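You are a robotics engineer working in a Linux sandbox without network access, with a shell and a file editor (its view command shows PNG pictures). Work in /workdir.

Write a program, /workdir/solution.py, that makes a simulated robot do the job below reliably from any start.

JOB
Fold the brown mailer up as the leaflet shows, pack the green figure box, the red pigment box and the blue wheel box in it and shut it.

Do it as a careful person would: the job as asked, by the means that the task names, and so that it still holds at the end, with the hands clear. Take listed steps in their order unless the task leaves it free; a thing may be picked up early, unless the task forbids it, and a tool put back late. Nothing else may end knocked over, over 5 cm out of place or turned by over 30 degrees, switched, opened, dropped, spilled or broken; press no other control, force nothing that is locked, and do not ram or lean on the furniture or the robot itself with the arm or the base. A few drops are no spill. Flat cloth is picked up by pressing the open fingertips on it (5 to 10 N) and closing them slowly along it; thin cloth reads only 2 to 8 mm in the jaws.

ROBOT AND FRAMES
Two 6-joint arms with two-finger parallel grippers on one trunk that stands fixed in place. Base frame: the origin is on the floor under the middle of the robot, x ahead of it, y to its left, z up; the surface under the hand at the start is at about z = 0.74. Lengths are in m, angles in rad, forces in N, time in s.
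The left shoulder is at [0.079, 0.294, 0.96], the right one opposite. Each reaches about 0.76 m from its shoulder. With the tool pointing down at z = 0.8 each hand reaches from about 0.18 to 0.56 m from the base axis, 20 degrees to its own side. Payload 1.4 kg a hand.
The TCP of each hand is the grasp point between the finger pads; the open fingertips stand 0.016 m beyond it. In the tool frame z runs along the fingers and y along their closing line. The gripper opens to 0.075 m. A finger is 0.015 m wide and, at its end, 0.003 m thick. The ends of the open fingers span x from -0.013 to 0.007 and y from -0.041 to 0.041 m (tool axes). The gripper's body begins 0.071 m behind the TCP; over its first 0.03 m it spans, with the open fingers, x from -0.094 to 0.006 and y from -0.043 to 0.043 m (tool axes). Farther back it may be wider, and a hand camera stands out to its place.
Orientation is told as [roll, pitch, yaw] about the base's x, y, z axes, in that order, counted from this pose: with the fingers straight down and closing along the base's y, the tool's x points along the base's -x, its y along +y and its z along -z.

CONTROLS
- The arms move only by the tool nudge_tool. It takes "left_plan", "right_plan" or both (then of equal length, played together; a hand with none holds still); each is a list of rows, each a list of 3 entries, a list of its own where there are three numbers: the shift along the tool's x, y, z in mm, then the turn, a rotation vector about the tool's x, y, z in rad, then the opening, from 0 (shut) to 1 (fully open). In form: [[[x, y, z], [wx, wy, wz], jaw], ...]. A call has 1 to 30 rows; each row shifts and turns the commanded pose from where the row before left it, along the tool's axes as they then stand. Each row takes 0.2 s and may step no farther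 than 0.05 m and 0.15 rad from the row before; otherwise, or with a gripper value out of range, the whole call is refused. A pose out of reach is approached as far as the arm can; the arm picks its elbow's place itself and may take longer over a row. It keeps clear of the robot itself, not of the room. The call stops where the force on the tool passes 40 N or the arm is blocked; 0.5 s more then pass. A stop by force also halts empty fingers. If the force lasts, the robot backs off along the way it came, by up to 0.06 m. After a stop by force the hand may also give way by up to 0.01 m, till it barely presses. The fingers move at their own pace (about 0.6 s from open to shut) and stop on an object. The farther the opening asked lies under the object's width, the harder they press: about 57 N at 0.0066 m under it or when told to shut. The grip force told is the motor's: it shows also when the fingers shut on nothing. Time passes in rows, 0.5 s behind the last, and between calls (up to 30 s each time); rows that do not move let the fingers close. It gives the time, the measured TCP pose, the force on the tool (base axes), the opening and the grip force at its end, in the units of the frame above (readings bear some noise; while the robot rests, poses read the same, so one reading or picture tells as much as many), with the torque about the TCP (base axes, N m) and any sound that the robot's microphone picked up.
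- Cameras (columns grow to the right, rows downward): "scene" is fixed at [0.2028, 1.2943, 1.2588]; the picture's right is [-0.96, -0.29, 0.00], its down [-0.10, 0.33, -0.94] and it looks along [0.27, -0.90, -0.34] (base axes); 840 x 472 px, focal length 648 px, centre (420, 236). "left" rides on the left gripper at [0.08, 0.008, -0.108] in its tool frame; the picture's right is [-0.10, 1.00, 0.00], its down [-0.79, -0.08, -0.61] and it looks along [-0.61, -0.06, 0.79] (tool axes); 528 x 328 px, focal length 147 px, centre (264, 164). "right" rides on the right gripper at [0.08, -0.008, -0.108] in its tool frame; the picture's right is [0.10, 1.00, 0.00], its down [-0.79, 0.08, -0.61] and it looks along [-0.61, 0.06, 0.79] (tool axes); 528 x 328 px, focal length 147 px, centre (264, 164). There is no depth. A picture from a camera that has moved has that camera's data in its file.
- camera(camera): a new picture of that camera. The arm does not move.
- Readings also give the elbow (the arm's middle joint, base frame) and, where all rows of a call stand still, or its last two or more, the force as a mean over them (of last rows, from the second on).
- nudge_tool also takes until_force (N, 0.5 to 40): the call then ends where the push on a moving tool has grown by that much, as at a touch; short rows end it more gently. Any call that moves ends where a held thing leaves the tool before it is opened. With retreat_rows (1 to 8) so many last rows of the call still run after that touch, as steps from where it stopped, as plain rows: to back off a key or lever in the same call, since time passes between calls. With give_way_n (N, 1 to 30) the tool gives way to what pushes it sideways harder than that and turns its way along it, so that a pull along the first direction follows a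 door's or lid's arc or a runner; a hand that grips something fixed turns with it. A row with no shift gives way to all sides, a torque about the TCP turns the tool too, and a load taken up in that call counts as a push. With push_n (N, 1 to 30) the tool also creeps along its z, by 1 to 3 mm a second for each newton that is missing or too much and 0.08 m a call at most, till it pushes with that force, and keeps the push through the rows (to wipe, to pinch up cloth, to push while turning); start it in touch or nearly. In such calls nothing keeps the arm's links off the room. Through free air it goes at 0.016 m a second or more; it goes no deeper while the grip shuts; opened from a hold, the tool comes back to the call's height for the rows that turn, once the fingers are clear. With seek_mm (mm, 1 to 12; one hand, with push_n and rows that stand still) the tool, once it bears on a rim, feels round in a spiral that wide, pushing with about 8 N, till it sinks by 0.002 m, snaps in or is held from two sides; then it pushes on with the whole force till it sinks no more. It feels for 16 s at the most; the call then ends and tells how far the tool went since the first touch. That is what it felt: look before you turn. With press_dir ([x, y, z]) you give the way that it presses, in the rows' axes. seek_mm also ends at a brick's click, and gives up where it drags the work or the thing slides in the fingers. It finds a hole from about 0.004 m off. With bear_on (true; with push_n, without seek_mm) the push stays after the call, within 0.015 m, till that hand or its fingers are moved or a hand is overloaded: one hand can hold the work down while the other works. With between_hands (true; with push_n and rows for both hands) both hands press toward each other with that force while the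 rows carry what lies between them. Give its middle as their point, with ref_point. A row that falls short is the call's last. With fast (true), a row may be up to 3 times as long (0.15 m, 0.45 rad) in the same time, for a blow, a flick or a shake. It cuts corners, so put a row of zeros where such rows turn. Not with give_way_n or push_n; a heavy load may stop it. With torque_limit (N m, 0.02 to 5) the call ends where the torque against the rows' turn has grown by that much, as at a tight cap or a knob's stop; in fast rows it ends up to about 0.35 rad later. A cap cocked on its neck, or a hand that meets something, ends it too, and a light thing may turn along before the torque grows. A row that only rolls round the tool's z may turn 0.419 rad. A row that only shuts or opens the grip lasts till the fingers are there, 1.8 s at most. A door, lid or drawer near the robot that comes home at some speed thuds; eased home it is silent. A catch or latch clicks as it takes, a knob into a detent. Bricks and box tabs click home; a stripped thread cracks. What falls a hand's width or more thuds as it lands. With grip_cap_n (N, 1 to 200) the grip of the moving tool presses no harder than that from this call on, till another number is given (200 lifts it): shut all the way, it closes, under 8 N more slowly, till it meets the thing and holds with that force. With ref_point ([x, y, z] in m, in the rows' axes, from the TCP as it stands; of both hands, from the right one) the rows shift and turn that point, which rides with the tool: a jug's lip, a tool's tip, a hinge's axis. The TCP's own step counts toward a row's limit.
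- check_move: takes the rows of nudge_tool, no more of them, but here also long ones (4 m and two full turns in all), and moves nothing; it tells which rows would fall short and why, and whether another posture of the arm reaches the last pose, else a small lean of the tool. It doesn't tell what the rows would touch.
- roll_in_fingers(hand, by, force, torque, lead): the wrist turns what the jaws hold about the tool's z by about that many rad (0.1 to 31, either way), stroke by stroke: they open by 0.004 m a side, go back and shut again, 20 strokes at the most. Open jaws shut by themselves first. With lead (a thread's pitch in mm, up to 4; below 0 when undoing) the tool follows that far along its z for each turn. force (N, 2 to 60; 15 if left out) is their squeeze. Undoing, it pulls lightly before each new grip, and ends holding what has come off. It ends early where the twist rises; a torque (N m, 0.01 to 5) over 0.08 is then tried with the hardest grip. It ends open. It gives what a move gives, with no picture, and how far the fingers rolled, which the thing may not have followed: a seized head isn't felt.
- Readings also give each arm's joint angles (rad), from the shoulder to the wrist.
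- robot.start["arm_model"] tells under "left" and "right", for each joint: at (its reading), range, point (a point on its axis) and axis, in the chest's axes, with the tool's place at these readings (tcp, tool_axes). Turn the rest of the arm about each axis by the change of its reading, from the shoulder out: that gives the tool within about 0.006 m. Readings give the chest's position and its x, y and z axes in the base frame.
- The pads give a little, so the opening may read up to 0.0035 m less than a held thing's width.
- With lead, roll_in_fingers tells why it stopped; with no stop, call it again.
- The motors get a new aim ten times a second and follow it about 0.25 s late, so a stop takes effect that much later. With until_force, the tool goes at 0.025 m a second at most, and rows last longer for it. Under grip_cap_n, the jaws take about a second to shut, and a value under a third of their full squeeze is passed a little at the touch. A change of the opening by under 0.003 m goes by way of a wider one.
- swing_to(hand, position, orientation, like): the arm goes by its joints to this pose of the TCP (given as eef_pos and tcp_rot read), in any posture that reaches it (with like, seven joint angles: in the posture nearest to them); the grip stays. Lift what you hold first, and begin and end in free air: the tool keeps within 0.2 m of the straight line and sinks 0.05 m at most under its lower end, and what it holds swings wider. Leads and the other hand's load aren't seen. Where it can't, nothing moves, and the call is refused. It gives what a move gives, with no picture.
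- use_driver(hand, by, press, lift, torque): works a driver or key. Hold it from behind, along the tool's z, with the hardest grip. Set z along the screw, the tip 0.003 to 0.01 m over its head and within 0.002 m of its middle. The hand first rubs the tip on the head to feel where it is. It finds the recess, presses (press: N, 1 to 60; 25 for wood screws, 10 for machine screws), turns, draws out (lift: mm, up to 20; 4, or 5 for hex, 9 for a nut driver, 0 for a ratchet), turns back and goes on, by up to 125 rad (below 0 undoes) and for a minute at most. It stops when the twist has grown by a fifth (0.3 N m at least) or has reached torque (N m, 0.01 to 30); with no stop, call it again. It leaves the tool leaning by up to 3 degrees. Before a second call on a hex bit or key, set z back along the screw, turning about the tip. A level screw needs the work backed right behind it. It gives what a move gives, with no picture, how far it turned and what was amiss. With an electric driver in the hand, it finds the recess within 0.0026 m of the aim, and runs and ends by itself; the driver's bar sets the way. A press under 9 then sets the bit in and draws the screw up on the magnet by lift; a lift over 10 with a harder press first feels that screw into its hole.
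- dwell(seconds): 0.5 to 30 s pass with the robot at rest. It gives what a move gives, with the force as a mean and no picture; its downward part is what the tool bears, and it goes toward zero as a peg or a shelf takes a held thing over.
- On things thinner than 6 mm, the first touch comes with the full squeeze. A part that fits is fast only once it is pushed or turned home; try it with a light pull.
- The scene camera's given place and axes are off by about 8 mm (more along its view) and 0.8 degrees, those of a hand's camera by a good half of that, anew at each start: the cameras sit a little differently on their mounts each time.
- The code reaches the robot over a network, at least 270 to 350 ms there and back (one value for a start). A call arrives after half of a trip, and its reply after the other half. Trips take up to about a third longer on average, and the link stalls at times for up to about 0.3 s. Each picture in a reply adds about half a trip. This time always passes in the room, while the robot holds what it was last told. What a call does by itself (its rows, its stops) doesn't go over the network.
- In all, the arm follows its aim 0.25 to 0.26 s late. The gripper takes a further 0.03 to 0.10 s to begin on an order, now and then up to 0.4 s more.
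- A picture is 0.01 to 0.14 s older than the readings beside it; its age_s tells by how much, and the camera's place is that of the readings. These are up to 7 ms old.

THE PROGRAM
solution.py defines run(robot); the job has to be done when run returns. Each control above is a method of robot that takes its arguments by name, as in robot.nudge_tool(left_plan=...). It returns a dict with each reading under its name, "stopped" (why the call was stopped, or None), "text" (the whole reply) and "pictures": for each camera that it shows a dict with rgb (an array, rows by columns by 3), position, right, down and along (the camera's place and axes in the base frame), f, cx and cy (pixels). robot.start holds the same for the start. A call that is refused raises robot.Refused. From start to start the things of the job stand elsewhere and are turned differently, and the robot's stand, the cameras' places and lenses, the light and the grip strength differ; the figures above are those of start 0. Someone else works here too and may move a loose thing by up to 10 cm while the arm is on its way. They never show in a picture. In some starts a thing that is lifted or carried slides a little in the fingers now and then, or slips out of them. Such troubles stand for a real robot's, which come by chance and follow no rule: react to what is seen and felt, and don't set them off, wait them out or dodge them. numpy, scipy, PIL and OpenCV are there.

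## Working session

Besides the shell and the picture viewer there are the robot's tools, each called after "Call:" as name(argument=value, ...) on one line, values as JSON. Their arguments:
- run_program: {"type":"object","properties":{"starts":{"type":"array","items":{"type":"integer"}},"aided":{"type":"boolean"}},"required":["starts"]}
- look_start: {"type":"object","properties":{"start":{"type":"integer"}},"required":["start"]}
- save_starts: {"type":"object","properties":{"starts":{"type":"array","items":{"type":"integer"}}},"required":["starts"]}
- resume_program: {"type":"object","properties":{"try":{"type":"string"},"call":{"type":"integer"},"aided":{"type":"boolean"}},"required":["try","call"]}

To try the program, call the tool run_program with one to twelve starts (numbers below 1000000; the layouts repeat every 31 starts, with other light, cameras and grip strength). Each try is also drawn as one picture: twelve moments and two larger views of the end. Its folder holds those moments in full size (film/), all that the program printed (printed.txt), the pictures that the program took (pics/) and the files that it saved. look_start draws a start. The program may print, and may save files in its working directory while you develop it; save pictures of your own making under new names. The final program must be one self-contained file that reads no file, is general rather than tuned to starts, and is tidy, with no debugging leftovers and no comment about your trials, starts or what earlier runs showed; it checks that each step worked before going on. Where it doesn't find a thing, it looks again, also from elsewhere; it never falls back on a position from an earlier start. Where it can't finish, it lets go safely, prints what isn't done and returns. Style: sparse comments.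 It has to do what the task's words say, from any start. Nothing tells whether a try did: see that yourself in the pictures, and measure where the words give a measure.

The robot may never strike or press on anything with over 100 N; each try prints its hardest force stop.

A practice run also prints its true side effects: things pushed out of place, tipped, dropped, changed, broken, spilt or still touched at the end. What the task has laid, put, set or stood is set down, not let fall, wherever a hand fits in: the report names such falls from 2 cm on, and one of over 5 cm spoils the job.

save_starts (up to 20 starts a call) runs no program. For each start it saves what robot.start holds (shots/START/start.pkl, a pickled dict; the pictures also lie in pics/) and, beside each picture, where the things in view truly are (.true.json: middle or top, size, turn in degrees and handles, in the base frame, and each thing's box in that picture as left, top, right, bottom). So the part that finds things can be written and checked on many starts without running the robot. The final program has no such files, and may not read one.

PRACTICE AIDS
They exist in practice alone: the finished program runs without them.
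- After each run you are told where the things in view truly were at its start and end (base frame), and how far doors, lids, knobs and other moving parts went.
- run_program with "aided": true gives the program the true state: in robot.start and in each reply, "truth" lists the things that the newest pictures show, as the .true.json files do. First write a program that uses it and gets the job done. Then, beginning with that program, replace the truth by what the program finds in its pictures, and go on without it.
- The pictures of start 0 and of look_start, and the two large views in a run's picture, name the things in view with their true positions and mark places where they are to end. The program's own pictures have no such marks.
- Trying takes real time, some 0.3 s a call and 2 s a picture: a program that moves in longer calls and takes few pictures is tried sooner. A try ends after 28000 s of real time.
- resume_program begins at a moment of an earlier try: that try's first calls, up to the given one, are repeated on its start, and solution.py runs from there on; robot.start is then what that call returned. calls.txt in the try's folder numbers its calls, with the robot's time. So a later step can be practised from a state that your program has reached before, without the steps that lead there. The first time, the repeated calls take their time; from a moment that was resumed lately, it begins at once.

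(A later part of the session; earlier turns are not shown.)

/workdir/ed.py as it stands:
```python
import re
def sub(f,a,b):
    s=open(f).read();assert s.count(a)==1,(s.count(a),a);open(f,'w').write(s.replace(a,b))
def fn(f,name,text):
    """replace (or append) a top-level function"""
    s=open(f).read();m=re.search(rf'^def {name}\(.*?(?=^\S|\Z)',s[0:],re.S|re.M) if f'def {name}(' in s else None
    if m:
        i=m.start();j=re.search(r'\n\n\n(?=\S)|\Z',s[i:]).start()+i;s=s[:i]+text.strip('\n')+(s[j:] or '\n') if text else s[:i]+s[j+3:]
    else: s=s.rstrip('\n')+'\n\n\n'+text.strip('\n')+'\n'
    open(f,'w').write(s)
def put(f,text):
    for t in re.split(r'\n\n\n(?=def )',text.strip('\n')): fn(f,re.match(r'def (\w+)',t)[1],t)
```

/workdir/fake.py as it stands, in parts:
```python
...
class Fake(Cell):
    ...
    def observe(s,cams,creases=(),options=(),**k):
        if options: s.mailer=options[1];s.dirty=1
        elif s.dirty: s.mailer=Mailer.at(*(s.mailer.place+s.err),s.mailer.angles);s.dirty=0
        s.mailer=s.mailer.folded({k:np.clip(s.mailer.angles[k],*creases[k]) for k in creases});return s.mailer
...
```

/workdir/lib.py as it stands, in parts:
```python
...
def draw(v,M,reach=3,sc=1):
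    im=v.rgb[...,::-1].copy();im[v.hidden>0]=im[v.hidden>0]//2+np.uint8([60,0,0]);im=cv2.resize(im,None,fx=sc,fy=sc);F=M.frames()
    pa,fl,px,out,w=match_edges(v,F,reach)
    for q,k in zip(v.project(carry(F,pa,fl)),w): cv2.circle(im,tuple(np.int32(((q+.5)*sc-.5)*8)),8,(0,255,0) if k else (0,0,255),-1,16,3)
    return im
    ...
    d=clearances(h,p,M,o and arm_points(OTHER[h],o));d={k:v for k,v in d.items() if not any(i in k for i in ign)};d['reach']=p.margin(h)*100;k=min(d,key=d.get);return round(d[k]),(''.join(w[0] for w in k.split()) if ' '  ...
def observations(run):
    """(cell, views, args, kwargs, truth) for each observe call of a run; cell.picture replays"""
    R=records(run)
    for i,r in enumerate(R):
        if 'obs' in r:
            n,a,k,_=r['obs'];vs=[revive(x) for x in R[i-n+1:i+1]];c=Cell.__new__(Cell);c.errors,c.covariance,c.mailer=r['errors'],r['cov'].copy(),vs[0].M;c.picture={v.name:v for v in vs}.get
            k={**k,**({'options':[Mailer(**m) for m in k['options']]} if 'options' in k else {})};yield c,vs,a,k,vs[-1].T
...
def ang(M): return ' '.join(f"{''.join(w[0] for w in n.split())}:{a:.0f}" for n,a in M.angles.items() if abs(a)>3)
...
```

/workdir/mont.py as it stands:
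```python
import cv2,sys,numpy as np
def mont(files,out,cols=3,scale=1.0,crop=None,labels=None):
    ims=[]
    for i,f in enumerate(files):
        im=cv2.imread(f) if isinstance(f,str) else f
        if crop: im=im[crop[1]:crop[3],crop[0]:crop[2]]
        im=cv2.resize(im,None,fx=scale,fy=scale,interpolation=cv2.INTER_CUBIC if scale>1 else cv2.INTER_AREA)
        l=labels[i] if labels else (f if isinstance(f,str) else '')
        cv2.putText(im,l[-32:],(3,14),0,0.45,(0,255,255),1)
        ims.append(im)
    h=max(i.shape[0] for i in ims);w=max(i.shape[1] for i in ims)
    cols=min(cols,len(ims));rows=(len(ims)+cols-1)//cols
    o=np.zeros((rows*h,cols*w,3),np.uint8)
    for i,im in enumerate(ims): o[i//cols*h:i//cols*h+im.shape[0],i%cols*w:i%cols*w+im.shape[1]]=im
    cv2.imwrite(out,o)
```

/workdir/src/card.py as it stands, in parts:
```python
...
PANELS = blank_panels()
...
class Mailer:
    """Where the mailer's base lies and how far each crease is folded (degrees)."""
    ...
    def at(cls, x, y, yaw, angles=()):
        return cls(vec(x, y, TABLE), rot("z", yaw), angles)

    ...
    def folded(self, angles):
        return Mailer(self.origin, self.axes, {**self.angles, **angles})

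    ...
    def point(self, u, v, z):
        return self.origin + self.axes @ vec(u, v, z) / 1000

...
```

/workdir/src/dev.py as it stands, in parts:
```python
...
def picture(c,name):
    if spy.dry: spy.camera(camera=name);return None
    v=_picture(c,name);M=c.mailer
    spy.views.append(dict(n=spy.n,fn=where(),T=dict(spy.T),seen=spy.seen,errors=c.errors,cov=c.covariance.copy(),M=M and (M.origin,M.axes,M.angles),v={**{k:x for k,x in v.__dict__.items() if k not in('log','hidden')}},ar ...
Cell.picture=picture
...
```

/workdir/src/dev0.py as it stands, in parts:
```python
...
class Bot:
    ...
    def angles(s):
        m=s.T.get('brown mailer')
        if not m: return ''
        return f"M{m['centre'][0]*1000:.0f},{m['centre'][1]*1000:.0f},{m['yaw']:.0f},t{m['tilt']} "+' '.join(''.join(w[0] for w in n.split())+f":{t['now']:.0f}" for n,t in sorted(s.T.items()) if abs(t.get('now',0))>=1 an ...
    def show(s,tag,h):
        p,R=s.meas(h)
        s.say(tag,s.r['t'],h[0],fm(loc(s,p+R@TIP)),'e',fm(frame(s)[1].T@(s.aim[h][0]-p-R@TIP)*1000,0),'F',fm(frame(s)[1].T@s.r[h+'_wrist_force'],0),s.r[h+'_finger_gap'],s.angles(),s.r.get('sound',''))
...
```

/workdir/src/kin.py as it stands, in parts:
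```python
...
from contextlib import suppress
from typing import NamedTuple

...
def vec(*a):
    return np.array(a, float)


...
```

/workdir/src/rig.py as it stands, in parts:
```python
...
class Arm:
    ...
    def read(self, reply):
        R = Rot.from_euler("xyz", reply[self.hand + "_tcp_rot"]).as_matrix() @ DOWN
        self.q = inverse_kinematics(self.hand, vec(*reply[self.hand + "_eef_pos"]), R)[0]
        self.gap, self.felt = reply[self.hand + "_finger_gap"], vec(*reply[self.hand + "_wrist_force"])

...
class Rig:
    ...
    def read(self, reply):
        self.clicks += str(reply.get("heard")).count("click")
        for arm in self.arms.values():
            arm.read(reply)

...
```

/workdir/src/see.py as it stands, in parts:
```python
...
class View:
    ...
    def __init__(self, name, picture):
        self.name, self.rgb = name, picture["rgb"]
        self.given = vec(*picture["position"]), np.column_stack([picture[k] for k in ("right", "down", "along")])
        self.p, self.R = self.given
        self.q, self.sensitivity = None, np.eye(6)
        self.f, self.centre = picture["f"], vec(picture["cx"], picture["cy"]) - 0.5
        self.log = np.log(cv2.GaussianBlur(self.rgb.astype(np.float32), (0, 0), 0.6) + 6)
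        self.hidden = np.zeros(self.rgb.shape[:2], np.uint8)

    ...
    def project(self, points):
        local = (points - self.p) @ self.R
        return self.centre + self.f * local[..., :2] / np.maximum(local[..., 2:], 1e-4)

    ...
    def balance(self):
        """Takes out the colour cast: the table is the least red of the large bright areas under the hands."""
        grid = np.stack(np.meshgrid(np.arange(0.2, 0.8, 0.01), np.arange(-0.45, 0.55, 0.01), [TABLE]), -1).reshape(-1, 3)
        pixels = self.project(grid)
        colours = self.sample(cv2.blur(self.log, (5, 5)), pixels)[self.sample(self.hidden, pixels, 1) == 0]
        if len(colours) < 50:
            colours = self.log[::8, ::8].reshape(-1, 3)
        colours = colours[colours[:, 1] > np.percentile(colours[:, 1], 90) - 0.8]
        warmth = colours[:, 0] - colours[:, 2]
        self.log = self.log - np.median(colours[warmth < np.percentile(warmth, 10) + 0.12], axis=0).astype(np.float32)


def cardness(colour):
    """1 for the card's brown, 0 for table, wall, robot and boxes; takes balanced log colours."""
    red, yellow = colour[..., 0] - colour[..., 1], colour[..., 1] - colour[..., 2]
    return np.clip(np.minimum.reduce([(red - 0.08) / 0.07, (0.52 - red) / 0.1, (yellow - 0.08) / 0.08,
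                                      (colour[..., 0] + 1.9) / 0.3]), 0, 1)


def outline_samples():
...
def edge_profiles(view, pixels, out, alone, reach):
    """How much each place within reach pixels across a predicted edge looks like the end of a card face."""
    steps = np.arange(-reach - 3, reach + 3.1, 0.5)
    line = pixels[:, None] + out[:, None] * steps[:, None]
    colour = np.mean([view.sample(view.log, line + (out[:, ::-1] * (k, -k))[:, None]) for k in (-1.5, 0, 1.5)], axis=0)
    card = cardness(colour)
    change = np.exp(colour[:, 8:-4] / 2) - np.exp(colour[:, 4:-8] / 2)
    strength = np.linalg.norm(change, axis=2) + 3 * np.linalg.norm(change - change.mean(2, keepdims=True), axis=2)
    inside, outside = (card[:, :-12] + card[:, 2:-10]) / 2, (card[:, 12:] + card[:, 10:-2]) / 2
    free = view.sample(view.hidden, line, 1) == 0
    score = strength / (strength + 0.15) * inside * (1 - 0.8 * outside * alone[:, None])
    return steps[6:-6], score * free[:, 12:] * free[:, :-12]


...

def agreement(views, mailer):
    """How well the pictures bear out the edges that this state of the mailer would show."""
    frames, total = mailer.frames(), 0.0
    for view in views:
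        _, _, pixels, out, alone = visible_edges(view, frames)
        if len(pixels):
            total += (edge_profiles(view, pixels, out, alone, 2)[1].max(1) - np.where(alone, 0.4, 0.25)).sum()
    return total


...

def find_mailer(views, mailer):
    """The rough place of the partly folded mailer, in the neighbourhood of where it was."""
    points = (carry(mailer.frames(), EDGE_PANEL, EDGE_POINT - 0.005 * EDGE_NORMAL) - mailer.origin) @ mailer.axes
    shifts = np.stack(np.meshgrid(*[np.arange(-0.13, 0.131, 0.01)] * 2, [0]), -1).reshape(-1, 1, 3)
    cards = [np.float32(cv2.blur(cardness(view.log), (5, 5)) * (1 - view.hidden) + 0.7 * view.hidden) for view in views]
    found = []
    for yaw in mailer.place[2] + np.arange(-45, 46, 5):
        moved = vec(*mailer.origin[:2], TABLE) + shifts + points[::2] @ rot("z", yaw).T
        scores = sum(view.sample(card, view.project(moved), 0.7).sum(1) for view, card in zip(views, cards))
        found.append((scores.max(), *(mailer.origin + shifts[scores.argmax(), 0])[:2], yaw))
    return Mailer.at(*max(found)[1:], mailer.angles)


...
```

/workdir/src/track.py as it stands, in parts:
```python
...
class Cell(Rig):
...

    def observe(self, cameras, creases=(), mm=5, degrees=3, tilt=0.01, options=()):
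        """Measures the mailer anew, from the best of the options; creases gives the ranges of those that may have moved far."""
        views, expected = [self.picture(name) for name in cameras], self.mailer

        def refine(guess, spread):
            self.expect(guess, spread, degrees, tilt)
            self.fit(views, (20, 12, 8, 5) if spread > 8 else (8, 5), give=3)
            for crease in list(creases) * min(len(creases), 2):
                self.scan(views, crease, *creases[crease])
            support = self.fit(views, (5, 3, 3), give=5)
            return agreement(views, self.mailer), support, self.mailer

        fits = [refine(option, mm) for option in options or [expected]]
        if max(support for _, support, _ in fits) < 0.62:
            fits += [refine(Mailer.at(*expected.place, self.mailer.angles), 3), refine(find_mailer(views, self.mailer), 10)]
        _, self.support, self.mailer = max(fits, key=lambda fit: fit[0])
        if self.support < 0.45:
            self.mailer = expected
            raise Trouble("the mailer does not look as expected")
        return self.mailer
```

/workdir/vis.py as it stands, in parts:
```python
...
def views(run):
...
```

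Call:
run_program(starts=[100,101,102,103], aided=true)

```text
start 100: the program ran to its end; ended at 882 s after 362 calls; force stops 0; side effects: none; picture: runs/084_start100/film.png
truly, at the start (base frame, m): brown mailer middle [0.433, 0.143, 0.741], turned -76.0 degrees; green figure box middle [0.447, -0.318, 0.748], turned 92.0 degrees; brown mailer inside top [0.437, 0.144, 0.743], turned -76.0 degrees; red pigment box middle [0.383, -0.138, 0.748], turned -80.0 degrees; blue wheel box middle [0.516, -0.161, 0.748], turned -153.0 degrees; brown mailer front wall middle [0.338, 0.119, 0.741], turned to 0.0 degrees (shut 90.0, open 0.0); brown mailer left front ear middle [0.308, 0.243, 0.741], turned to -0.0 degrees (shut 90.0, open 0.0); brown mailer right front ear middle [0.37, -0.004, 0.741], turned to -0.0 degrees (shut 90.0, open 0.0); brown mailer left outer wall middle [0.398, 0.279, 0.741], turned to 0.0 degrees (shut 90.0, open 0.0); brown mailer left wall top middle [0.388, 0.317, 0.741], turned to 0.0 degrees (shut 90.0, open 0.0); brown mailer right outer wall middle [0.467, 0.007, 0.741], turned to 0.0 degrees (shut 90.0, open 0.0); brown mailer back wall middle [0.528, 0.167, 0.741], turned to -0.0 degrees (shut 90.0, open 0.0); brown mailer left inner wall middle [0.379, 0.355, 0.741], turned to 0.0 degrees (shut 90.0, open 0.0); brown mailer right wall top middle [0.477, -0.031, 0.741], turned to 0.0 degrees (shut 90.0, open 0.0); brown mailer left back ear middle [0.495, 0.29, 0.741], turned to 0.0 degrees (shut 90.0, open 0.0); brown mailer right back ear middle [0.558, 0.043, 0.741], turned to 0.0 degrees (shut 90.0, open 0.0)
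truly, at the end (base frame, m): brown mailer middle [0.469, 0.079, 0.741], turned -84.0 degrees; green figure box middle [0.351, -0.324, 0.748], turned 0.0 degrees; brown mailer inside top [0.473, 0.079, 0.743], turned -84.0 degrees; red pigment box middle [0.463, -0.323, 0.748], turned 0.0 degrees; blue wheel box middle [0.566, -0.324, 0.748], turned -180.0 degrees; brown mailer left front ear middle [0.374, 0.197, 0.769], turned to 0.4 degrees (shut 90.0, open 0.0); brown mailer left inner wall middle [0.448, 0.297, 0.742], turned to 0.3 degrees (shut 90.0, open 0.0); brown mailer left wall top middle [0.452, 0.258, 0.742], turned to 0.4 degrees (shut 90.0, open 0.0); brown mailer right wall top middle [0.486, -0.084, 0.787], turned to 52.5 degrees (shut 90.0, open 0.0); brown mailer right inner wall middle [0.482, -0.052, 0.807], turned to 65.0 degrees (shut 90.0, open 0.0); brown mailer left back ear middle [0.513, 0.192, 0.785], turned to 72.5 degrees (shut 90.0, open 0.0); brown mailer left outer wall middle [0.456, 0.218, 0.742], turned to 0.0 degrees (shut 90.0, open 0.0); brown mailer right front ear middle [0.418, -0.025, 0.786], turned to 92.8 degrees (shut 90.0, open 0.0); brown mailer left lid wing middle [0.602, 0.212, 0.839], turned to 0.2 degrees (shut 90.0, open 0.0); brown mailer right outer wall middle [0.483, -0.054, 0.763], turned to 35.1 degrees (shut 90.0, open 0.0); brown mailer front wall middle [0.386, 0.07, 0.77], turned to 52.0 degrees (shut 90.0, open 0.0)
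truly, parts that move: brown mailer front wall turns from 90 (shut) to 0 (open) degrees: 0 at the start, 0 to 89.5 on the way, 52 at the end; brown mailer left front ear turns from 90 (shut) to 0 (open) degrees: -0 at the start, -0 to 0.6 on the way, 0.4 at the end; brown mailer right front ear turns from 90 (shut) to 0 (open) degrees: -0 at the start, -0 to 170.2 on the way, 92.8 at the end; brown mailer left outer wall turns from 90 (shut) to 0 (open) degrees: 0 at the start, -0.1 to 2.2 on the way, 0 at the end; brown mailer left wall top turns from 90 (shut) to 0 (open) degrees: 0 at the start, -0.1 to 7.2 on the way, 0.4 at the end; brown mailer right outer wall turns from 90 (shut) to 0 (open) degrees: 0 at the start, 0 to 90.6 on the way, 35.1 at the end; brown mailer back wall turns from 90 (shut) to 0 (open) degrees: -0 at the start, -0.1 to 147.7 on the way, 62.4 at the end; brown mailer left inner wall turns from 90 (shut) to 0 (open) degrees: 0 at the start, 0 to 0.6 on the way, 0.3 at the end

start 101: the program ran to its end; ended at 551 s after 232 calls; force stops 0; side effects: none; picture: runs/084_start101/film.png
truly, at the start (base frame, m): brown mailer middle [0.443, 0.033, 0.741], turned -21.0 degrees; green figure box middle [0.316, -0.343, 0.748], turned -127.0 degrees; brown mailer inside top [0.445, 0.037, 0.743], turned -21.0 degrees; red pigment box middle [0.397, -0.185, 0.748], turned 73.0 degrees; blue wheel box middle [0.661, -0.191, 0.748], turned 164.0 degrees; brown mailer left outer wall middle [0.312, 0.083, 0.741], turned to 0.0 degrees (shut 90.0, open 0.0); brown mailer left wall top middle [0.275, 0.097, 0.741], turned to 0.0 degrees (shut 90.0, open 0.0); brown mailer left back ear middle [0.358, 0.169, 0.741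], turned to 0.0 degrees (shut 90.0, open 0.0); brown mailer left inner wall middle [0.238, 0.111, 0.741], turned to 0.0 degrees (shut 90.0, open 0.0); brown mailer left front ear middle [0.289, -0.012, 0.741], turned to -0.0 degrees (shut 90.0, open 0.0); brown mailer back wall middle [0.478, 0.125, 0.741], turned to -0.0 degrees (shut 90.0, open 0.0); brown mailer front wall middle [0.408, -0.058, 0.741], turned to 0.0 degrees (shut 90.0, open 0.0); brown mailer left lid wing middle [0.401, 0.257, 0.741], turned to 0.0 degrees (shut 90.0, open 0.0); brown mailer lid middle [0.512, 0.215, 0.741], turned to -0.0 degrees (shut 90.0, open 0.0); brown mailer right outer wall middle [0.574, -0.017, 0.741], turned to 0.0 degrees (shut 90.0, open 0.0); brown mailer right back ear middle [0.597, 0.078, 0.741], turned to 0.0 degrees (shut 90.0, open 0.0)
truly, at the end (base frame, m): brown mailer middle [0.457, 0.071, 0.742], turned -90.0 degrees; green figure box middle [0.316, -0.343, 0.748], turned -127.0 degrees; brown mailer inside top [0.461, 0.071, 0.743], turned -90.0 degrees; red pigment box middle [0.435, -0.324, 0.748], turned 0.0 degrees; blue wheel box middle [0.538, -0.321, 0.748], turned -180.0 degrees; brown mailer left front ear middle [0.374, 0.199, 0.77], turned to 0.5 degrees (shut 90.0, open 0.0); brown mailer left inner wall middle [0.457, 0.29, 0.742], turned to -0.1 degrees (shut 90.0, open 0.0); brown mailer left wall top middle [0.457, 0.251, 0.742], turned to 0.2 degrees (shut 90.0, open 0.0); brown mailer right inner wall middle [0.457, -0.148, 0.742], turned to 0.0 degrees (shut 90.0, open 0.0); brown mailer right front ear middle [0.374, -0.056, 0.77], turned to 0.1 degrees (shut 90.0, open 0.0); brown mailer left outer wall middle [0.457, 0.211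, 0.742], turned to 0.4 degrees (shut 90.0, open 0.0); brown mailer right wall top middle [0.457, -0.109, 0.742], turned to 0.3 degrees (shut 90.0, open 0.0); brown mailer left back ear middle [0.54, 0.199, 0.77], turned to -8.5 degrees (shut 90.0, open 0.0); brown mailer left lid wing middle [0.608, 0.191, 0.835], turned to 0.3 degrees (shut 90.0, open 0.0); brown mailer right outer wall middle [0.457, -0.069, 0.742], turned to 0.0 degrees (shut 90.0, open 0.0); brown mailer front wall middle [0.373, 0.071, 0.77], turned to 53.1 degrees (shut 90.0, open 0.0)
truly, parts that move: brown mailer left outer wall turns from 90 (shut) to 0 (open) degrees: 0 at the start, 0 to 1 on the way, 0.4 at the end; brown mailer left wall top turns from 90 (shut) to 0 (open) degrees: 0 at the start, 0 to 0.2 on the way, 0.2 at the end; brown mailer left back ear turns from 90 (shut) to 0 (open) degrees: 0 at the start, -8.5 to 0.3 on the way, -8.5 at the end; brown mailer left inner wall turns from 90 (shut) to 0 (open) degrees: 0 at the start, -0.1 to 0 on the way, -0.1 at the end; brown mailer left front ear turns from 90 (shut) to 0 (open) degrees: -0 at the start, -0 to 0.5 on the way, 0.5 at the end; brown mailer back wall turns from 90 (shut) to 0 (open) degrees: -0 at the start, -0.1 to 147.5 on the way, 58.6 at the end; brown mailer front wall turns from 90 (shut) to 0 (open) degrees: 0 at the start, -0.9 to 61.9 on the way, 53.1 at the end; brown mailer left lid wing turns from 90 (shut) to 0 (open) degrees: 0 at the start, 0 to 0.3 on the way, 0.3 at the end

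start 102: the program ran to its end; ended at 766 s after 310 calls; force stops 1, the hardest at 40 N; side effects: none; picture: runs/084_start102/film.png
truly, at the start (base frame, m): brown mailer middle [0.398, 0.217, 0.741], turned -99.0 degrees; green figure box middle [0.381, -0.13, 0.748], turned 137.0 degrees; brown mailer inside top [0.402, 0.216, 0.743], turned -99.0 degrees; red pigment box middle [0.581, -0.095, 0.748], turned 164.0 degrees; blue wheel box middle [0.513, -0.239, 0.748], turned 57.0 degrees; brown mailer right front ear middle [0.282, 0.106, 0.741], turned to -0.0 degrees (shut 90.0, open 0.0); brown mailer right inner wall middle [0.363, 0.001, 0.741], turned to 0.0 degrees (shut 90.0, open 0.0); brown mailer right outer wall middle [0.376, 0.079, 0.741], turned to 0.0 degrees (shut 90.0, open 0.0); brown mailer front wall middle [0.301, 0.232, 0.741], turned to 0.0 degrees (shut 90.0, open 0.0); brown mailer right wall top middle [0.369, 0.039, 0.741], turned to 0.0 degrees (shut 90.0, open 0.0); brown mailer right back ear middle [0.473, 0.076, 0.741], turned to 0.0 degrees (shut 90.0, open 0.0); brown mailer back wall middle [0.495, 0.202, 0.741], turned to -0.0 degrees (shut 90.0, open 0.0); brown mailer left front ear middle [0.322, 0.358, 0.741], turned to -0.0 degrees (shut 90.0, open 0.0); brown mailer left outer wall middle [0.42, 0.355, 0.741], turned to 0.0 degrees (shut 90.0, open 0.0); brown mailer right lid wing middle [0.571, 0.068, 0.741], turned to 0.0 degrees (shut 90.0, open 0.0); brown mailer left back ear middle [0.513, 0.328, 0.741], turned to 0.0 degrees (shut 90.0, open 0.0)
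truly, at the end (base frame, m): brown mailer middle [0.488, 0.067, 0.741], turned -88.0 degrees; green figure box middle [0.473, -0.32, 0.748], turned -179.0 degrees; brown mailer inside top [0.492, 0.067, 0.743], turned -88.0 degrees; red pigment box middle [0.589, -0.317, 0.748], turned -179.0 degrees; blue wheel box middle [0.357, -0.321, 0.748], turned 1.0 degrees; brown mailer left front ear middle [0.401, 0.191, 0.77], turned to 0.4 degrees (shut 90.0, open 0.0); brown mailer right inner wall middle [0.492, -0.055, 0.825], turned to 40.6 degrees (shut 90.0, open 0.0); brown mailer right wall top middle [0.493, -0.084, 0.8], turned to 52.7 degrees (shut 90.0, open 0.0); brown mailer left inner wall middle [0.48, 0.286, 0.742], turned to 0.5 degrees (shut 90.0, open 0.0); brown mailer right front ear middle [0.432, -0.036, 0.786], turned to 89.4 degrees (shut 90.0, open 0.0); brown mailer left wall top middle [0.481, 0.246, 0.742], turned to 0.8 degrees (shut 90.0, open 0.0); brown mailer left outer wall middle [0.482, 0.207, 0.742], turned to 0.0 degrees (shut 90.0, open 0.0); brown mailer right outer wall middle [0.492, -0.061, 0.769], turned to 49.0 degrees (shut 90.0, open 0.0); brown mailer left back ear middle [0.535, 0.177, 0.784], turned to 72.3 degrees (shut 90.0, open 0.0); brown mailer left lid wing middle [0.622, 0.191, 0.844], turned to 0.1 degrees (shut 90.0, open 0.0); brown mailer right back ear middle [0.542, -0.032, 0.785], turned to 88.6 degrees (shut 90.0, open 0.0)
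truly, parts that move: brown mailer right front ear turns from 90 (shut) to 0 (open) degrees: -0 at the start, -0 to 168 on the way, 89.4 at the end; brown mailer right inner wall turns from 90 (shut) to 0 (open) degrees: 0 at the start, 0 to 72.4 on the way, 40.6 at the end; brown mailer right outer wall turns from 90 (shut) to 0 (open) degrees: 0 at the start, -0.1 to 89.3 on the way, 49 at the end; brown mailer front wall turns from 90 (shut) to 0 (open) degrees: 0 at the start, 0 to 90.9 on the way, 53.8 at the end; brown mailer right wall top turns from 90 (shut) to 0 (open) degrees: 0 at the start, 0 to 94.6 on the way, 52.7 at the end; brown mailer right back ear turns from 90 (shut) to 0 (open) degrees: 0 at the start, -26.6 to 165.5 on the way, 88.6 at the end; brown mailer back wall turns from 90 (shut) to 0 (open) degrees: -0 at the start, -0 to 147.5 on the way, 65.8 at the end; brown mailer left front ear turns from 90 (shut) to 0 (open) degrees: -0 at the start, -0 to 0.5 on the way, 0.4 at the end

start 103: the program ran to its end; ended at 509 s after 215 calls; force stops 0; side effects: none; picture: runs/084_start103/film.png
truly, at the start (base frame, m): brown mailer middle [0.473, 0.234, 0.741], turned -80.0 degrees; green figure box middle [0.379, -0.176, 0.748], turned -177.0 degrees; brown mailer inside top [0.477, 0.235, 0.743], turned -80.0 degrees; red pigment box middle [0.505, -0.17, 0.748], turned -105.0 degrees; blue wheel box middle [0.611, -0.107, 0.748], turned 31.0 degrees; brown mailer right front ear middle [0.4, 0.092, 0.741], turned to -0.0 degrees (shut 90.0, open 0.0); brown mailer front wall middle [0.377, 0.217, 0.741], turned to 0.0 degrees (shut 90.0, open 0.0); brown mailer right inner wall middle [0.511, 0.018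, 0.741], turned to 0.0 degrees (shut 90.0, open 0.0); brown mailer right wall top middle [0.504, 0.057, 0.741], turned to 0.0 degrees (shut 90.0, open 0.0); brown mailer right outer wall middle [0.497, 0.096, 0.741], turned to 0.0 degrees (shut 90.0, open 0.0); brown mailer left front ear middle [0.356, 0.343, 0.741], turned to -0.0 degrees (shut 90.0, open 0.0); brown mailer left outer wall middle [0.449, 0.372, 0.741], turned to 0.0 degrees (shut 90.0, open 0.0); brown mailer left wall top middle [0.442, 0.411, 0.741], turned to 0.0 degrees (shut 90.0, open 0.0); brown mailer right back ear middle [0.59, 0.125, 0.741], turned to 0.0 degrees (shut 90.0, open 0.0); brown mailer back wall middle [0.57, 0.251, 0.741], turned to -0.0 degrees (shut 90.0, open 0.0); brown mailer left inner wall middle [0.435, 0.45, 0.741], turned to 0.0 degrees (shut 90.0, open 0.0)
truly, at the end (base frame, m): brown mailer middle [0.45, 0.059, 0.742], turned -91.0 degrees; green figure box middle [0.359, -0.332, 0.748], turned 179.0 degrees; brown mailer inside top [0.454, 0.059, 0.744], turned -91.0 degrees; red pigment box middle [0.462, -0.332, 0.748], turned 178.0 degrees; blue wheel box middle [0.555, -0.337, 0.748], turned -2.0 degrees; brown mailer left front ear middle [0.37, 0.189, 0.77], turned to 0.5 degrees (shut 90.0, open 0.0); brown mailer left inner wall middle [0.455, 0.278, 0.743], turned to 0.1 degrees (shut 90.0, open 0.0); brown mailer left wall top middle [0.454, 0.239, 0.743], turned to 0.2 degrees (shut 90.0, open 0.0); brown mailer right inner wall middle [0.445, -0.16, 0.743], turned to -0.1 degrees (shut 90.0, open 0.0); brown mailer right front ear middle [0.364, -0.066, 0.77], turned to 0.1 degrees (shut 90.0, open 0.0); brown mailer left outer wall middle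 [0.453, 0.199, 0.742], turned to 0.5 degrees (shut 90.0, open 0.0); brown mailer right wall top middle [0.446, -0.12, 0.743], turned to -0.0 degrees (shut 90.0, open 0.0); brown mailer left back ear middle [0.537, 0.185, 0.77], turned to -10.2 degrees (shut 90.0, open 0.0); brown mailer right outer wall middle [0.447, -0.081, 0.742], turned to 0.2 degrees (shut 90.0, open 0.0); brown mailer left lid wing middle [0.606, 0.175, 0.833], turned to 0.1 degrees (shut 90.0, open 0.0); brown mailer front wall middle [0.366, 0.061, 0.77], turned to 53.3 degrees (shut 90.0, open 0.0)
truly, parts that move: brown mailer right front ear turns from 90 (shut) to 0 (open) degrees: -0 at the start, -0 to 0.1 on the way, 0.1 at the end; brown mailer front wall turns from 90 (shut) to 0 (open) degrees: 0 at the start, 0 to 61.4 on the way, 53.3 at the end; brown mailer right inner wall turns from 90 (shut) to 0 (open) degrees: 0 at the start, -0.4 to 0 on the way, -0.1 at the end; brown mailer right wall top turns from 90 (shut) to 0 (open) degrees: 0 at the start, -0.3 to 0 on the way, -0 at the end; brown mailer right outer wall turns from 90 (shut) to 0 (open) degrees: 0 at the start, 0 to 0.3 on the way, 0.2 at the end; brown mailer left front ear turns from 90 (shut) to 0 (open) degrees: -0 at the start, -0 to 0.6 on the way, 0.5 at the end; brown mailer left outer wall turns from 90 (shut) to 0 (open) degrees: 0 at the start, 0 to 0.6 on the way, 0.5 at the end; brown mailer left wall top turns from 90 (shut) to 0 (open) degrees: 0 at the start, -0.3 to 0.3 on the way, 0.2 at the end
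```

```bash
cd /workdir && ./sm
```

```text
# runs/084_start100
0 433,143,-76
1 433,143,-76
2 378,74,-124
3 372,81,-123 bw:78 l:-32 rbe:-17 rlw:12
4 436,75,-90 fw:53 bw:59 lbe:-11 rbe:-6
TROUBLE 267 the right wall's tabs did not click home roll_side
t 453,72,-82 fw:89 bw:91 lbe:122 rfe:90 rbe:90 row:90 rwt:69 riw:109
TROUBLE 310 the right front ear does not stay folded fold_ear
t 434,75,-91 bw:64 lbe:72 row:52 rwt:47 riw:58
TROUBLE 358 the right hand has no hold of the right front ear hook_front hold_front close_on check_hold
t 457,72,-87 fw:71 bw:89 lbe:98 rfe:76 row:33 rwt:65 riw:53
5 469,79,-84 fw:52 bw:62 lbe:72 rfe:93 rwt:52 riw:65
FAILED
# runs/084_start101
0 443,33,-21
1 443,33,-21
2 392,67,-126
3 389,73,-124 bw:77 l:-31 rbe:-13 rlw:12
4 457,71,-90 fw:53 bw:59 lbe:-8 rbe:-8
TROUBLE 188 a pose is out of the left arm's reach hold_front close_on travel
t 457,71,-90
TROUBLE 208 a pose is out of the left arm's reach hold_front close_on travel
t 457,71,-90
TROUBLE 228 a pose is out of the left arm's reach hold_front close_on travel
t 457,71,-90
5 457,71,-90
FAILED
# runs/084_start102
0 398,217,-99
1 398,217,-99
2 387,77,-125
3 385,81,-124 bw:78 l:-32 rbe:-18 rlw:12
4 450,74,-89 fw:54 bw:57 lbe:-11 rbe:-7
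TROUBLE 231 a pose is out of the right arm's reach roll_side travel
t 465,71,-80 fw:90 bw:90 lbe:120 rfe:90 rbe:88 row:31
 TXT stopped in row 4 (right hand): the force on the tool passed its limit at 40 N (the readings are from after the stop); the commanded pose is now the measured one
TROUBLE 292 stopped in row 4 (right hand): the force on the tool passed its limit at 40 N (the reading roll_side
t 459,69,-87 row:89 rwt:87 riw:71
TROUBLE 306 the mailer does not look as expected look_at_lid observe observe
t 488,67,-88 fw:54 bw:66 lbe:72 row:49 rwt:53 riw:41
5 488,67,-88
FAILED
# runs/084_start103
0 473,234,-80
1 473,234,-80
2 389,66,-126
3 385,73,-125 bw:77 l:-31 rbe:-18 rlw:13
4 450,59,-91 fw:53 bw:57 lbe:-10 rbe:-7
TROUBLE 171 a pose is out of the left arm's reach hold_front close_on travel
t 450,59,-91
TROUBLE 191 a pose is out of the left arm's reach hold_front close_on travel
t 450,59,-91 rbe:-10
TROUBLE 211 a pose is out of the left arm's reach hold_front close_on travel
t 450,59,-91
5 450,59,-91
FAILED
```

```bash
cd /workdir && awk '/^== 5 /,/TROUBLE/' runs/084_start100/log.txt | cut -c1-150; grep -B4 -m1 TROUBLE runs/084_start101/log.txt
```

```text
== 5 182 t421.8
 est-true 1.2,-1.0,0.0 s0.92
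close_on L-66,-86,36 e-1,2,1 F0,0,1 g2.4 fw:51
carry_to L-64,-57,46 e-3,-1,2 F-2,-1,8 g2.4 fw:87 lbe:-8 M:439,72,-89,0
== fold_earrf 189 t443.7
look_from_si R180,-12,128 e0,-2,-2 F-0,-0,1 rbe:-8
 est-true 4.4,-1.4,-0.9 s0.96
fold_ear R84,-60,88 e-0,-3,-0 F0,-0,-1 rfe:93
 est-true 4.3,-1.6,-0.3 s0.96
carry_to L-67,-86,38 e-3,-2,0 F1,-1,5 g2.4 fw:56
release L-91,-109,82 e-1,1,4 F-0,1,-0 g33 fw:53
== hold_back 200 t468.0
 est-true 1.3,-0.7,-0.4 s0.91
close_on R63,-86,38 e-2,2,3 F-0,1,1 g2.4 fw:50
carry_to R63,-58,47 e-3,-1,3 F-1,-1,6 g2.4 fw:86
== fold_earlb 206 t482.4
 est-true 4.3,-2.0,-0.3 s0.96
fold_ear L-116,-9,93 e-1,2,2 F0,1,-0 bw:66 lbe:57 rbe:-11 M:438,74,-89,0
 est-true 5.1,-0.2,-0.0 s0.96
 est-true 5.6,-0.3,-0.0 s0.96
close_on L-105,60,29 e2,0,2 F0,-1,1 g2 lbe:59
carry_to L-96,50,29 e1,-0,4 F1,1,-1 g2 bw:83 lbe:99
carry_to L-97,50,28 e0,1,3 F-0,-4,14 g2 bw:88
release R95,-69,91 e1,-3,-1 F-1,1,-0 g34 fw:71 rfe:88
== fold_earrb 223 t523.9
 est-true 5.1,-0.9,-1.0 s0.90
fold_ear R173,101,58 e-0,-1,3 F-1,-2,1 M:440,74,-88,0
fold_ear R73,1,94 e0,-3,0 F1,0,-0 rbe:88
 est-true 4.6,-1.1,-0.1 s0.88
== raise_sider 232 t546.6
 est-true 4.9,-1.1,-0.1 s0.89
carry_to L-105,55,38 e0,7,13 F2,-1,8 g2.4 fw:69 low:2 lwt:7 lbe:94 M:451,74,-85,10
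raise_side R230,8,-42 e1,-2,0 F0,1,-1 g29 row:7 rwt:4 riw:3 M:453,75,-85,10
raise_side L-91,55,26 e1,7,3 F1,0,10 g2 lwt:1 row:23 rwt:9 riw:9 M:454,72,-84,0
raise_side R275,8,29 e-0,-2,1 F-1,-1,0 g3.1 rwt:1 riw:1
look_from_si R179,-13,130 e-1,-3,0 F0,0,1 row:31
 est-true 2.8,-2.0,-0.3 s0.90
== hook_front 243 t568.8
 est-true 5.2,-1.3,-0.1 s0.87
close_on R101,-53,53 e-0,-1,1 F0,-1,2 g2 
carry_to R101,-38,48 e0,-0,1 F1,-2,6 g2 fw:86
carry_to L-92,48,28 e-4,2,2 F-3,-1,1 g2 bw:82 lbe:122
carry_to L-91,46,29 e-4,3,4 F-3,1,15 g2 bw:89 M:452,72,-83,0
release R102,-44,101 e1,-4,-1 F-0,-1,-1 g34 
== roll_sider 252 t587.9
look_from_si R180,-12,130 e0,-2,-0 F-0,2,0 fw:89
 est-true 5.2,-1.0,-0.1 s0.88
roll_side R94,9,42 e-5,-1,4 F1,-1,-0 g18 row:89 rwt:94 riw:70
seat_tabs R93,12,44 e-6,2,13 F4,-10,25 g18 
seat_tabs R93,13,44 e-6,3,13 F2,-9,24 g19 bw:91 rwt:92 riw:73
roll_side R98,4,33 e-2,-6,-5 F0,1,-0 g12 rwt:70 riw:106
seat_tabs R96,8,29 e-4,-2,-2 F1,-4,23 g12 
seat_tabs R95,5,27 e-4,-5,-4 F-1,-3,23 g15 
roll_side R98,6,34 e-2,-4,-3 F-1,2,0 g11 riw:108
seat_tabs R98,7,25 e-2,-3,-6 F0,0,27 g10 
seat_tabs R96,8,26 e-4,-2,-5 F-1,-1,28 g14 
roll_side R98,3,31 e-1,-7,-7 F-0,1,0 g10 low:0
TROUBLE 267 the right wall's tabs did not click home roll_side
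 est-true -12.6,1.4,-0.2 s0.92
## 4 457,71,-90 fw:53 bw:59 lbe:-8 rbe:-8
== 5 184 t422.9
 est-true -15.2,0.3,-0.4 fw-14 s0.91
TROUBLE 188 a pose is out of the left arm's reach hold_front close_on travel
```

```bash
cd /workdir && awk '/^== roll_sider\+/,/FAILED/' runs/084_start102/log.txt | cut -c1-150; grep -hE '^(roll_side|seat_side)' runs/072*/log.txt runs/074*/log.txt | tail -14; cat > ev.py <<'EOF'
import os;os.environ["OMP_NUM_THREADS"]="1"
exec(open('/workdir/lib.py').read())
from multiprocessing import Pool
def one(d):
    o=[]
    for c,vs,a,k,T in observations(d):
        r=vs[-1].r
        if FN and r['obs'][3] not in FN: continue
        c.locked=r.get('locked',set());c.holds={};cr=a[0] if a else {}
        try: M=c.observe([v.name for v in vs],*a,**k)
        except Trouble: o.append(f"{r['n']}:LOST");continue
        seen={n for v in vs for n in v.r['seen']}
        bad=[f"{''.join(w[0] for w in n.split())}{x:.0f}{M.angles[n]-x:+.0f}" for n,x in T.angles.items() if n in seen and n in cr and abs(M.angles[n]-x)>TOL]
        if bad or c.support<.65: o.append(f"{r['n']}:{r['obs'][3][:8]} {' '.join(bad)} s{c.support:.2f}")
    return d+' '+'; '.join(o)
FN=sys.argv[2].split(',') if len(sys.argv)>2 and sys.argv[2] else None;TOL=float(sys.argv[3]) if len(sys.argv)>3 else 4
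print(*Pool(2).map(one,[d[5:] for r in sys.argv[1].split(',') for d in sorted(glob.glob(f'runs/{r}*'))]),sep='\n')
EOF
time python ev.py 084,082_start102,082_start103
```

```text
== roll_sider+ 283 t675.9
look_from_si R184,-11,128 e4,-1,-2 F0,1,1 fw:91 bw:90
 est-true -7.9,-3.3,-0.7 llw+9 rlw-26 s0.83
roll_side R95,11,40 e-4,1,2 F2,-1,1 g20 riw:69 row:89 rwt:95 lbe:122
seat_tabs R93,13,39 e-6,3,8 F4,-8,23 g19 riw:71
seat_tabs R93,13,39 e-6,3,8 F3,-8,22 g19 rwt:92
 TXT stopped in row 4 (right hand): the force on the tool passed its limit at 40 N (the readings are from after the stop); the commanded pose is now t
roll_side R95,10,30 e0,0,0 F-1,1,0 g34 rwt:87 M:459,69,-87,0
TROUBLE 292 stopped in row 4 (right hand): the force on the tool passed its limit at 40 N (the reading roll_side
## t 459,69,-87 row:89 rwt:87 riw:71
release R98,-37,68 e0,-3,-3 F-1,1,-2 g64 riw:50 row:82 rwt:67
release L-68,6,55 e-2,-4,-4 F0,-0,-0 g32 fw:54 bw:66 lbe:72 M:488,67,-88,0
<lambda> L-234,-83,239 e0,-1,-1 F0,-1,-1 riw:41 row:49 rwt:53
== take_stock+ 298 t718.8
 est-true -28.6,0.1,-5.5 lfe+6 lbe+43 llw+11 low+13 lwt-14 liw-14 row-6 rwt-7 riw+8 s0.47
TROUBLE 306 the mailer does not look as expected look_at_lid observe observe
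## t 488,67,-88 fw:54 bw:66 lbe:72 row:49 rwt:53 riw:41
release L-229,-22,213 e0,-1,-2 F-0,1,-1 
release R302,-94,299 e0,-0,1 F0,0,1 
## 5 488,67,-88
## FAILED
roll_side L-92,50,25 e-2,1,1 F1,-2,10 g2.1 R96,23,51 e-4,13,13 F1,2,3 g10 row:90 rwt:69 riw:110 rlw:8
roll_side L-92,50,25 e-2,1,1 F1,-2,10 g2.1 R96,23,51 e-4,13,13 F1,2,3 g10 
roll_side R96,23,51 e-4,13,13 F1,2,3 g10 
seat_side R95,15,31 e-5,5,-0 F-2,1,15 g9.8 rwt:76 riw:103
seat_side R93,14,30 e-7,4,-2 F-0,1,15 g15 rwt:83 riw:96
roll_side L-99,13,41 e0,3,4 F-0,0,1 g11 low:90 lwt:69 liw:108 lbe:90
seat_side L-97,14,30 e3,4,-1 F0,5,11 g9.5 R98,3,43 e-1,3,1 F0,0,7 g8.8 lwt:82 liw:98 M:467,1,-86,0
seat_side L-97,14,30 e3,4,-1 F0,5,11 g9.5 
seat_side L-95,13,29 e5,3,-2 F2,4,11 g14 
084_start100 276:take_sto tf0+42 s0.76; 279:look_at_ lbe73+5 llw0+5 s0.65; 283:look_at_ rfe90-8 rlw11+6 rwt69+16 riw108-6 s0.68; 294:look_fro rfe90+5 s0.83; 299:look_fro rfe91-102 s0.69; 305:look_fro rfe93-27 s0.71; 310:look_fro rfe93-29 s0.70; 326:look_at_ rbe87-12 rwt47-15 riw58+15 s0.89
084_start101 188:hold_fro fw53-14 s0.91; 200:look_at_ lbe-8-4 s0.88; 208:hold_fro fw53-14 s0.91; 220:look_at_ lbe-8-4 s0.89; 228:hold_fro fw53-7 s0.89
084_start102 158:fold_fro fw54-4 s0.93; 243:look_at_ llw0+9 s0.83; 247:look_at_ rlw11-8 s0.75; 303:take_sto  s0.47
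084_start103 171:hold_fro fw53-9 s0.95; 191:hold_fro fw53-7 s0.94; 211:hold_fro fw53-8 s0.93
082_start102 165:hold_fro fw53-5 s0.93; 213:hold_fro fw76+24 s0.87
082_start103 
real	1m32.145s
user	2m57.994s
sys	0m1.401s
```

```bash
cd /workdir && cat > sh.py <<'EOF'
"""sh.py RUN:n[,n] ... : replays observations and draws the result"""
exec(open('/workdir/lib.py').read())
ims=[]
for arg in sys.argv[1:]:
    run,ns=arg.split(':')
    for c,vs,a,k,T in observations(run,eval(f'[{ns}]')):
        c.locked=vs[-1].r.get('locked',set());c.holds={}
        try: c.observe([v.name for v in vs],*a,**k)
        except Trouble: print('lost')
        print(vs[-1].r['n'],(c.mailer.place-T.place)*[1e3,1e3,1],round(c.support,2),ang(c.mailer),'|',ang(T))
        for v in vs:
            im=draw(v,c.mailer)
            if v.name=='scene': u,w=np.int32(v.project(T.point(0,0,60)));u=np.clip(u,170,im.shape[1]-170);w=np.clip(w,105,im.shape[0]-105);im=cv2.resize(im[w-105:w+105,u-170:u+170],(528,328))
            ims.append(im)
mont(ims,'v/a.png',min(len(ims),3) if len(ims)%3==0 or len(ims)>4 else 2,.9)
EOF
python - <<'EOF'
from ed import *
sub('lib.py','def observations(run):','def observations(run,only=None):');sub('lib.py',"if 'obs' in r:","if 'obs' in r and (not only or r['n'] in only):")
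sub('src/dev.py','spy.views.append(dict(n=spy.n,','spy.views.append(dict(locked=set(c.locked),n=spy.n,')
EOF
python sh.py 084_start101:188 084_start100:299 084_start102:303
```

```text
188 [-15.2   0.3  -0.4] 0.91 fw:39 bw:59 l:-28 lbe:-9 lwt:3 rbe:-8 rlw:11 | fw:53 bw:59 l:-28 lbe:-8 rbe:-8 rlw:12
299 [ 4.5 -3.1  0.2] 0.69 fw:89 bw:66 l:-28 lbe:73 rfe:-11 rbe:68 rlw:13 row:80 rwt:74 riw:98 | fw:88 bw:66 l:-28 lbe:73 rfe:91 rbe:86 rlw:11 row:51 rwt:47 riw:60
303 [-28.6   0.1  -5.5] 0.47 fw:85 bw:90 l:29 tf:36 lfe:6 lbe:115 llw:11 low:13 lwt:-14 liw:-14 rfe:86 rbe:90 rlw:-14 row:43 rwt:46 riw:49 | fw:54 bw:66 l:-29 lbe:72 rfe:89 rbe:89 rlw:11 row:49 rwt:53 riw:41
```

View /workdir/v/a.png

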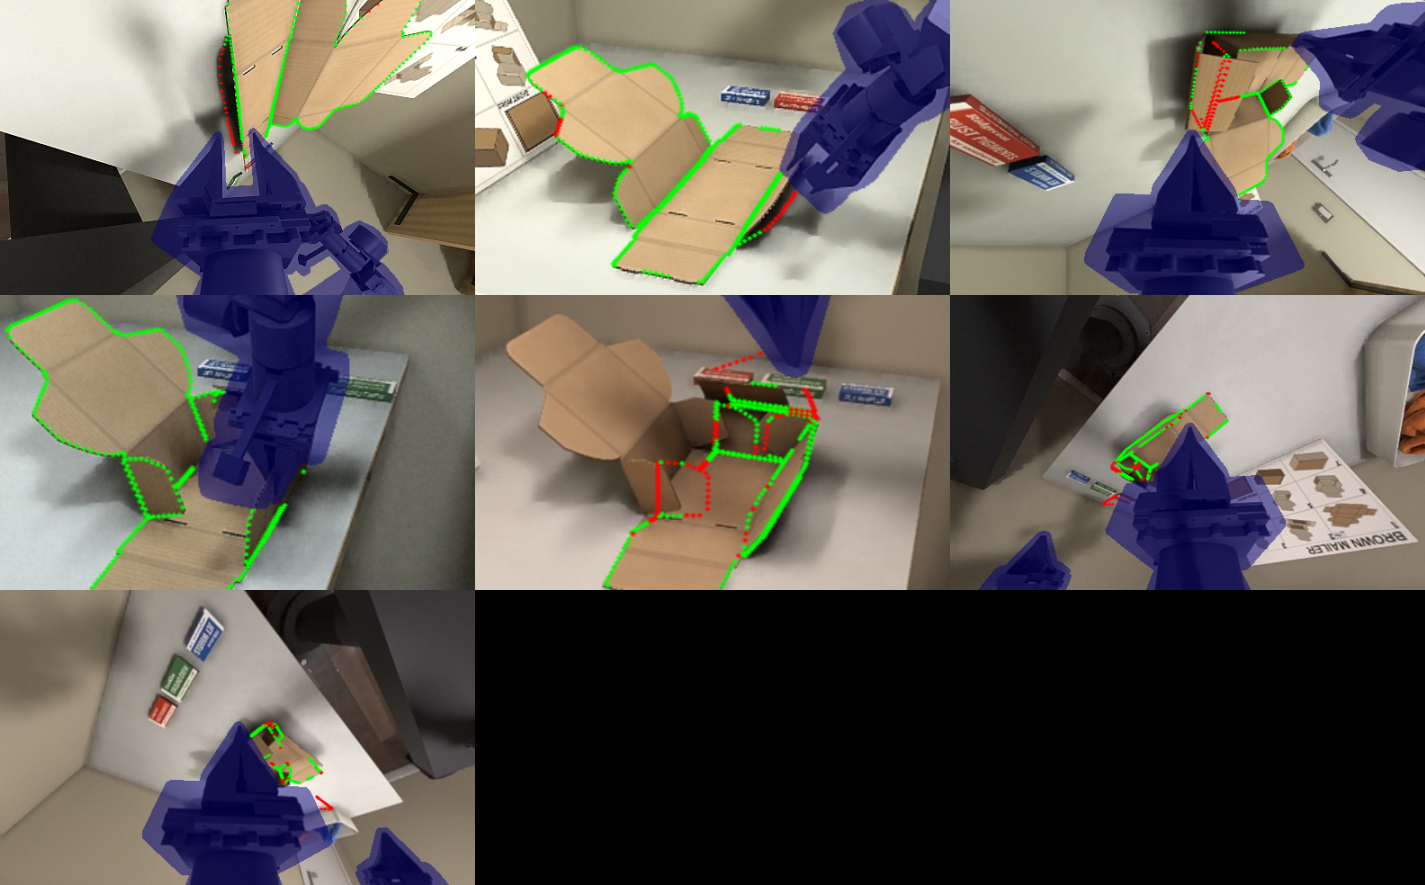

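```bash
cd /workdir && python - <<'EOF'
from ed import *
f='src/see.py'
fn(f,'find_mailer','')
sub(f,'''axis=0).astype(np.float32)


def cardness''','''axis=0).astype(np.float32)
        coarse = cv2.blur(self.log, (3, 3))[::2, ::2]
        self.evidence = (2 * cardness(coarse) - 1) * (1 - darkness(coarse)) * (self.hidden[::2, ::2] == 0)


def darkness(colour):
    return np.clip((-1.6 - colour[..., 0]) / 0.3, 0, 1)


def cardness''')
sub(f,'''(yellow - 0.08) / 0.08,
                                      (colour[..., 0] + 1.9) / 0.3]), 0, 1)''','''(yellow - 0.08) / 0.08, 1 - darkness(colour)]), 0, 1)''')
sub(f,'self.hidden = np.zeros(self.rgb.shape[:2], np.uint8)','self.hidden, self.evidence = np.zeros(self.rgb.shape[:2], np.uint8), None')
sub(f,'''    card = cardness(colour)
''','''    card = cardness(colour)
    face = np.minimum(card + 0.8 * darkness(colour), 1)
''')
sub(f,'(card[:, :-12] + card[:, 2:-10]) / 2','(face[:, :-12] + face[:, 2:-10]) / 2')
sub(f,'''def agreement(views, mailer):
    """How well the pictures bear out the edges that this state of the mailer would show."""
    frames, total = mailer.frames(), 0.0
''','''def coverage(views, mailer):
    """How much card, less other things, the pictures show within the outline of this state of the mailer."""
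    shapes, total = [p + panel[3] @ R[:, :2].T / 1000 for panel, p, R in zip(PANELS.values(), *mailer.frames())], 0.0
    for view in views:
        mask = np.zeros(view.evidence.shape, np.uint8)
        for shape in shapes:
            cv2.fillConvexPoly(mask, np.int32(np.clip(view.project(shape), -3000, 3000) * 4), 1, shift=3)
        total += view.evidence[mask > 0].sum() * (90 * np.linalg.norm(view.p - mailer.origin) / view.f) ** 2
    return total


def agreement(views, mailer):
    """How well the pictures bear out the area and the edges that this state of the mailer would show."""
    frames, total = mailer.frames(), coverage(views, mailer)
''')
sub(f,'np.linalg.norm(view.p - mailer.origin)','np.linalg.norm(view.p - (0.45, 0.03, 0.8))')
f='src/track.py'
sub(f,'''    def observe(''','''    def search(self, views, creases):
        """Finds the mailer again by its outline, after it has been moved or has sprung open."""
        best = self.mailer
        for scale in (4, 4, 2, 2, 1, 1):
            for way in vec((0.004, 0, 0), (0, 0.004, 0), (0, 0, 1.5)) * scale:
                best = max((Mailer.at(*(best.place + way * k), best.angles) for k in range(-5, 6)), key=partial(coverage, views))
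            for crease, span in creases.items():
                angles = np.clip(best.angles[crease] + 2 * scale * vec(0, -1, 1, -2, 2, -4, 4), *span)
                best = max((best.folded({crease: angle}) for angle in angles), key=partial(coverage, views))
        return best

    def observe(''')
sub(f,'''            fits += [refine(Mailer.at(*expected.place, self.mailer.angles), 3), refine(find_mailer(views, self.mailer), 10)]
''','''            self.mailer = expected
            fits.append(refine(self.search(views, dict(creases)), 5))
''')
sub(f,'< 0.62:','< 0.7:')
sub('src/kin.py','from typing','from functools import partial\nfrom typing')
EOF
time python ev.py 084,082_start102,077,078
```

```text
084_start100 279:look_at_ lbe73+4 llw0+17 s0.64; 283:look_at_ rfe90-8 rlw11+7 rwt69-5 riw108-26 s0.78; 294:look_fro rfe90+5 s0.83; 299:LOST; 305:look_fro rfe93-27 s0.72; 310:look_fro rfe93-29 s0.72
084_start101 188:hold_fro fw53-6 s0.88; 200:look_at_ lbe-8-4 s0.88; 208:hold_fro fw53-6 s0.90; 228:hold_fro fw53-5 s0.90
084_start102 158:fold_fro fw54-4 s0.93; 247:look_at_ rlw11-11 s0.77
084_start103 171:hold_fro fw53-11 s0.95; 191:hold_fro fw53-11 s0.93; 211:hold_fro fw53-6 s0.94
082_start102 165:hold_fro fw53-5 s0.93; 213:hold_fro fw76+24 s0.89
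077_start21 
078_start21 
real	1m39.218s
user	3m11.816s
sys	0m0.556s
```

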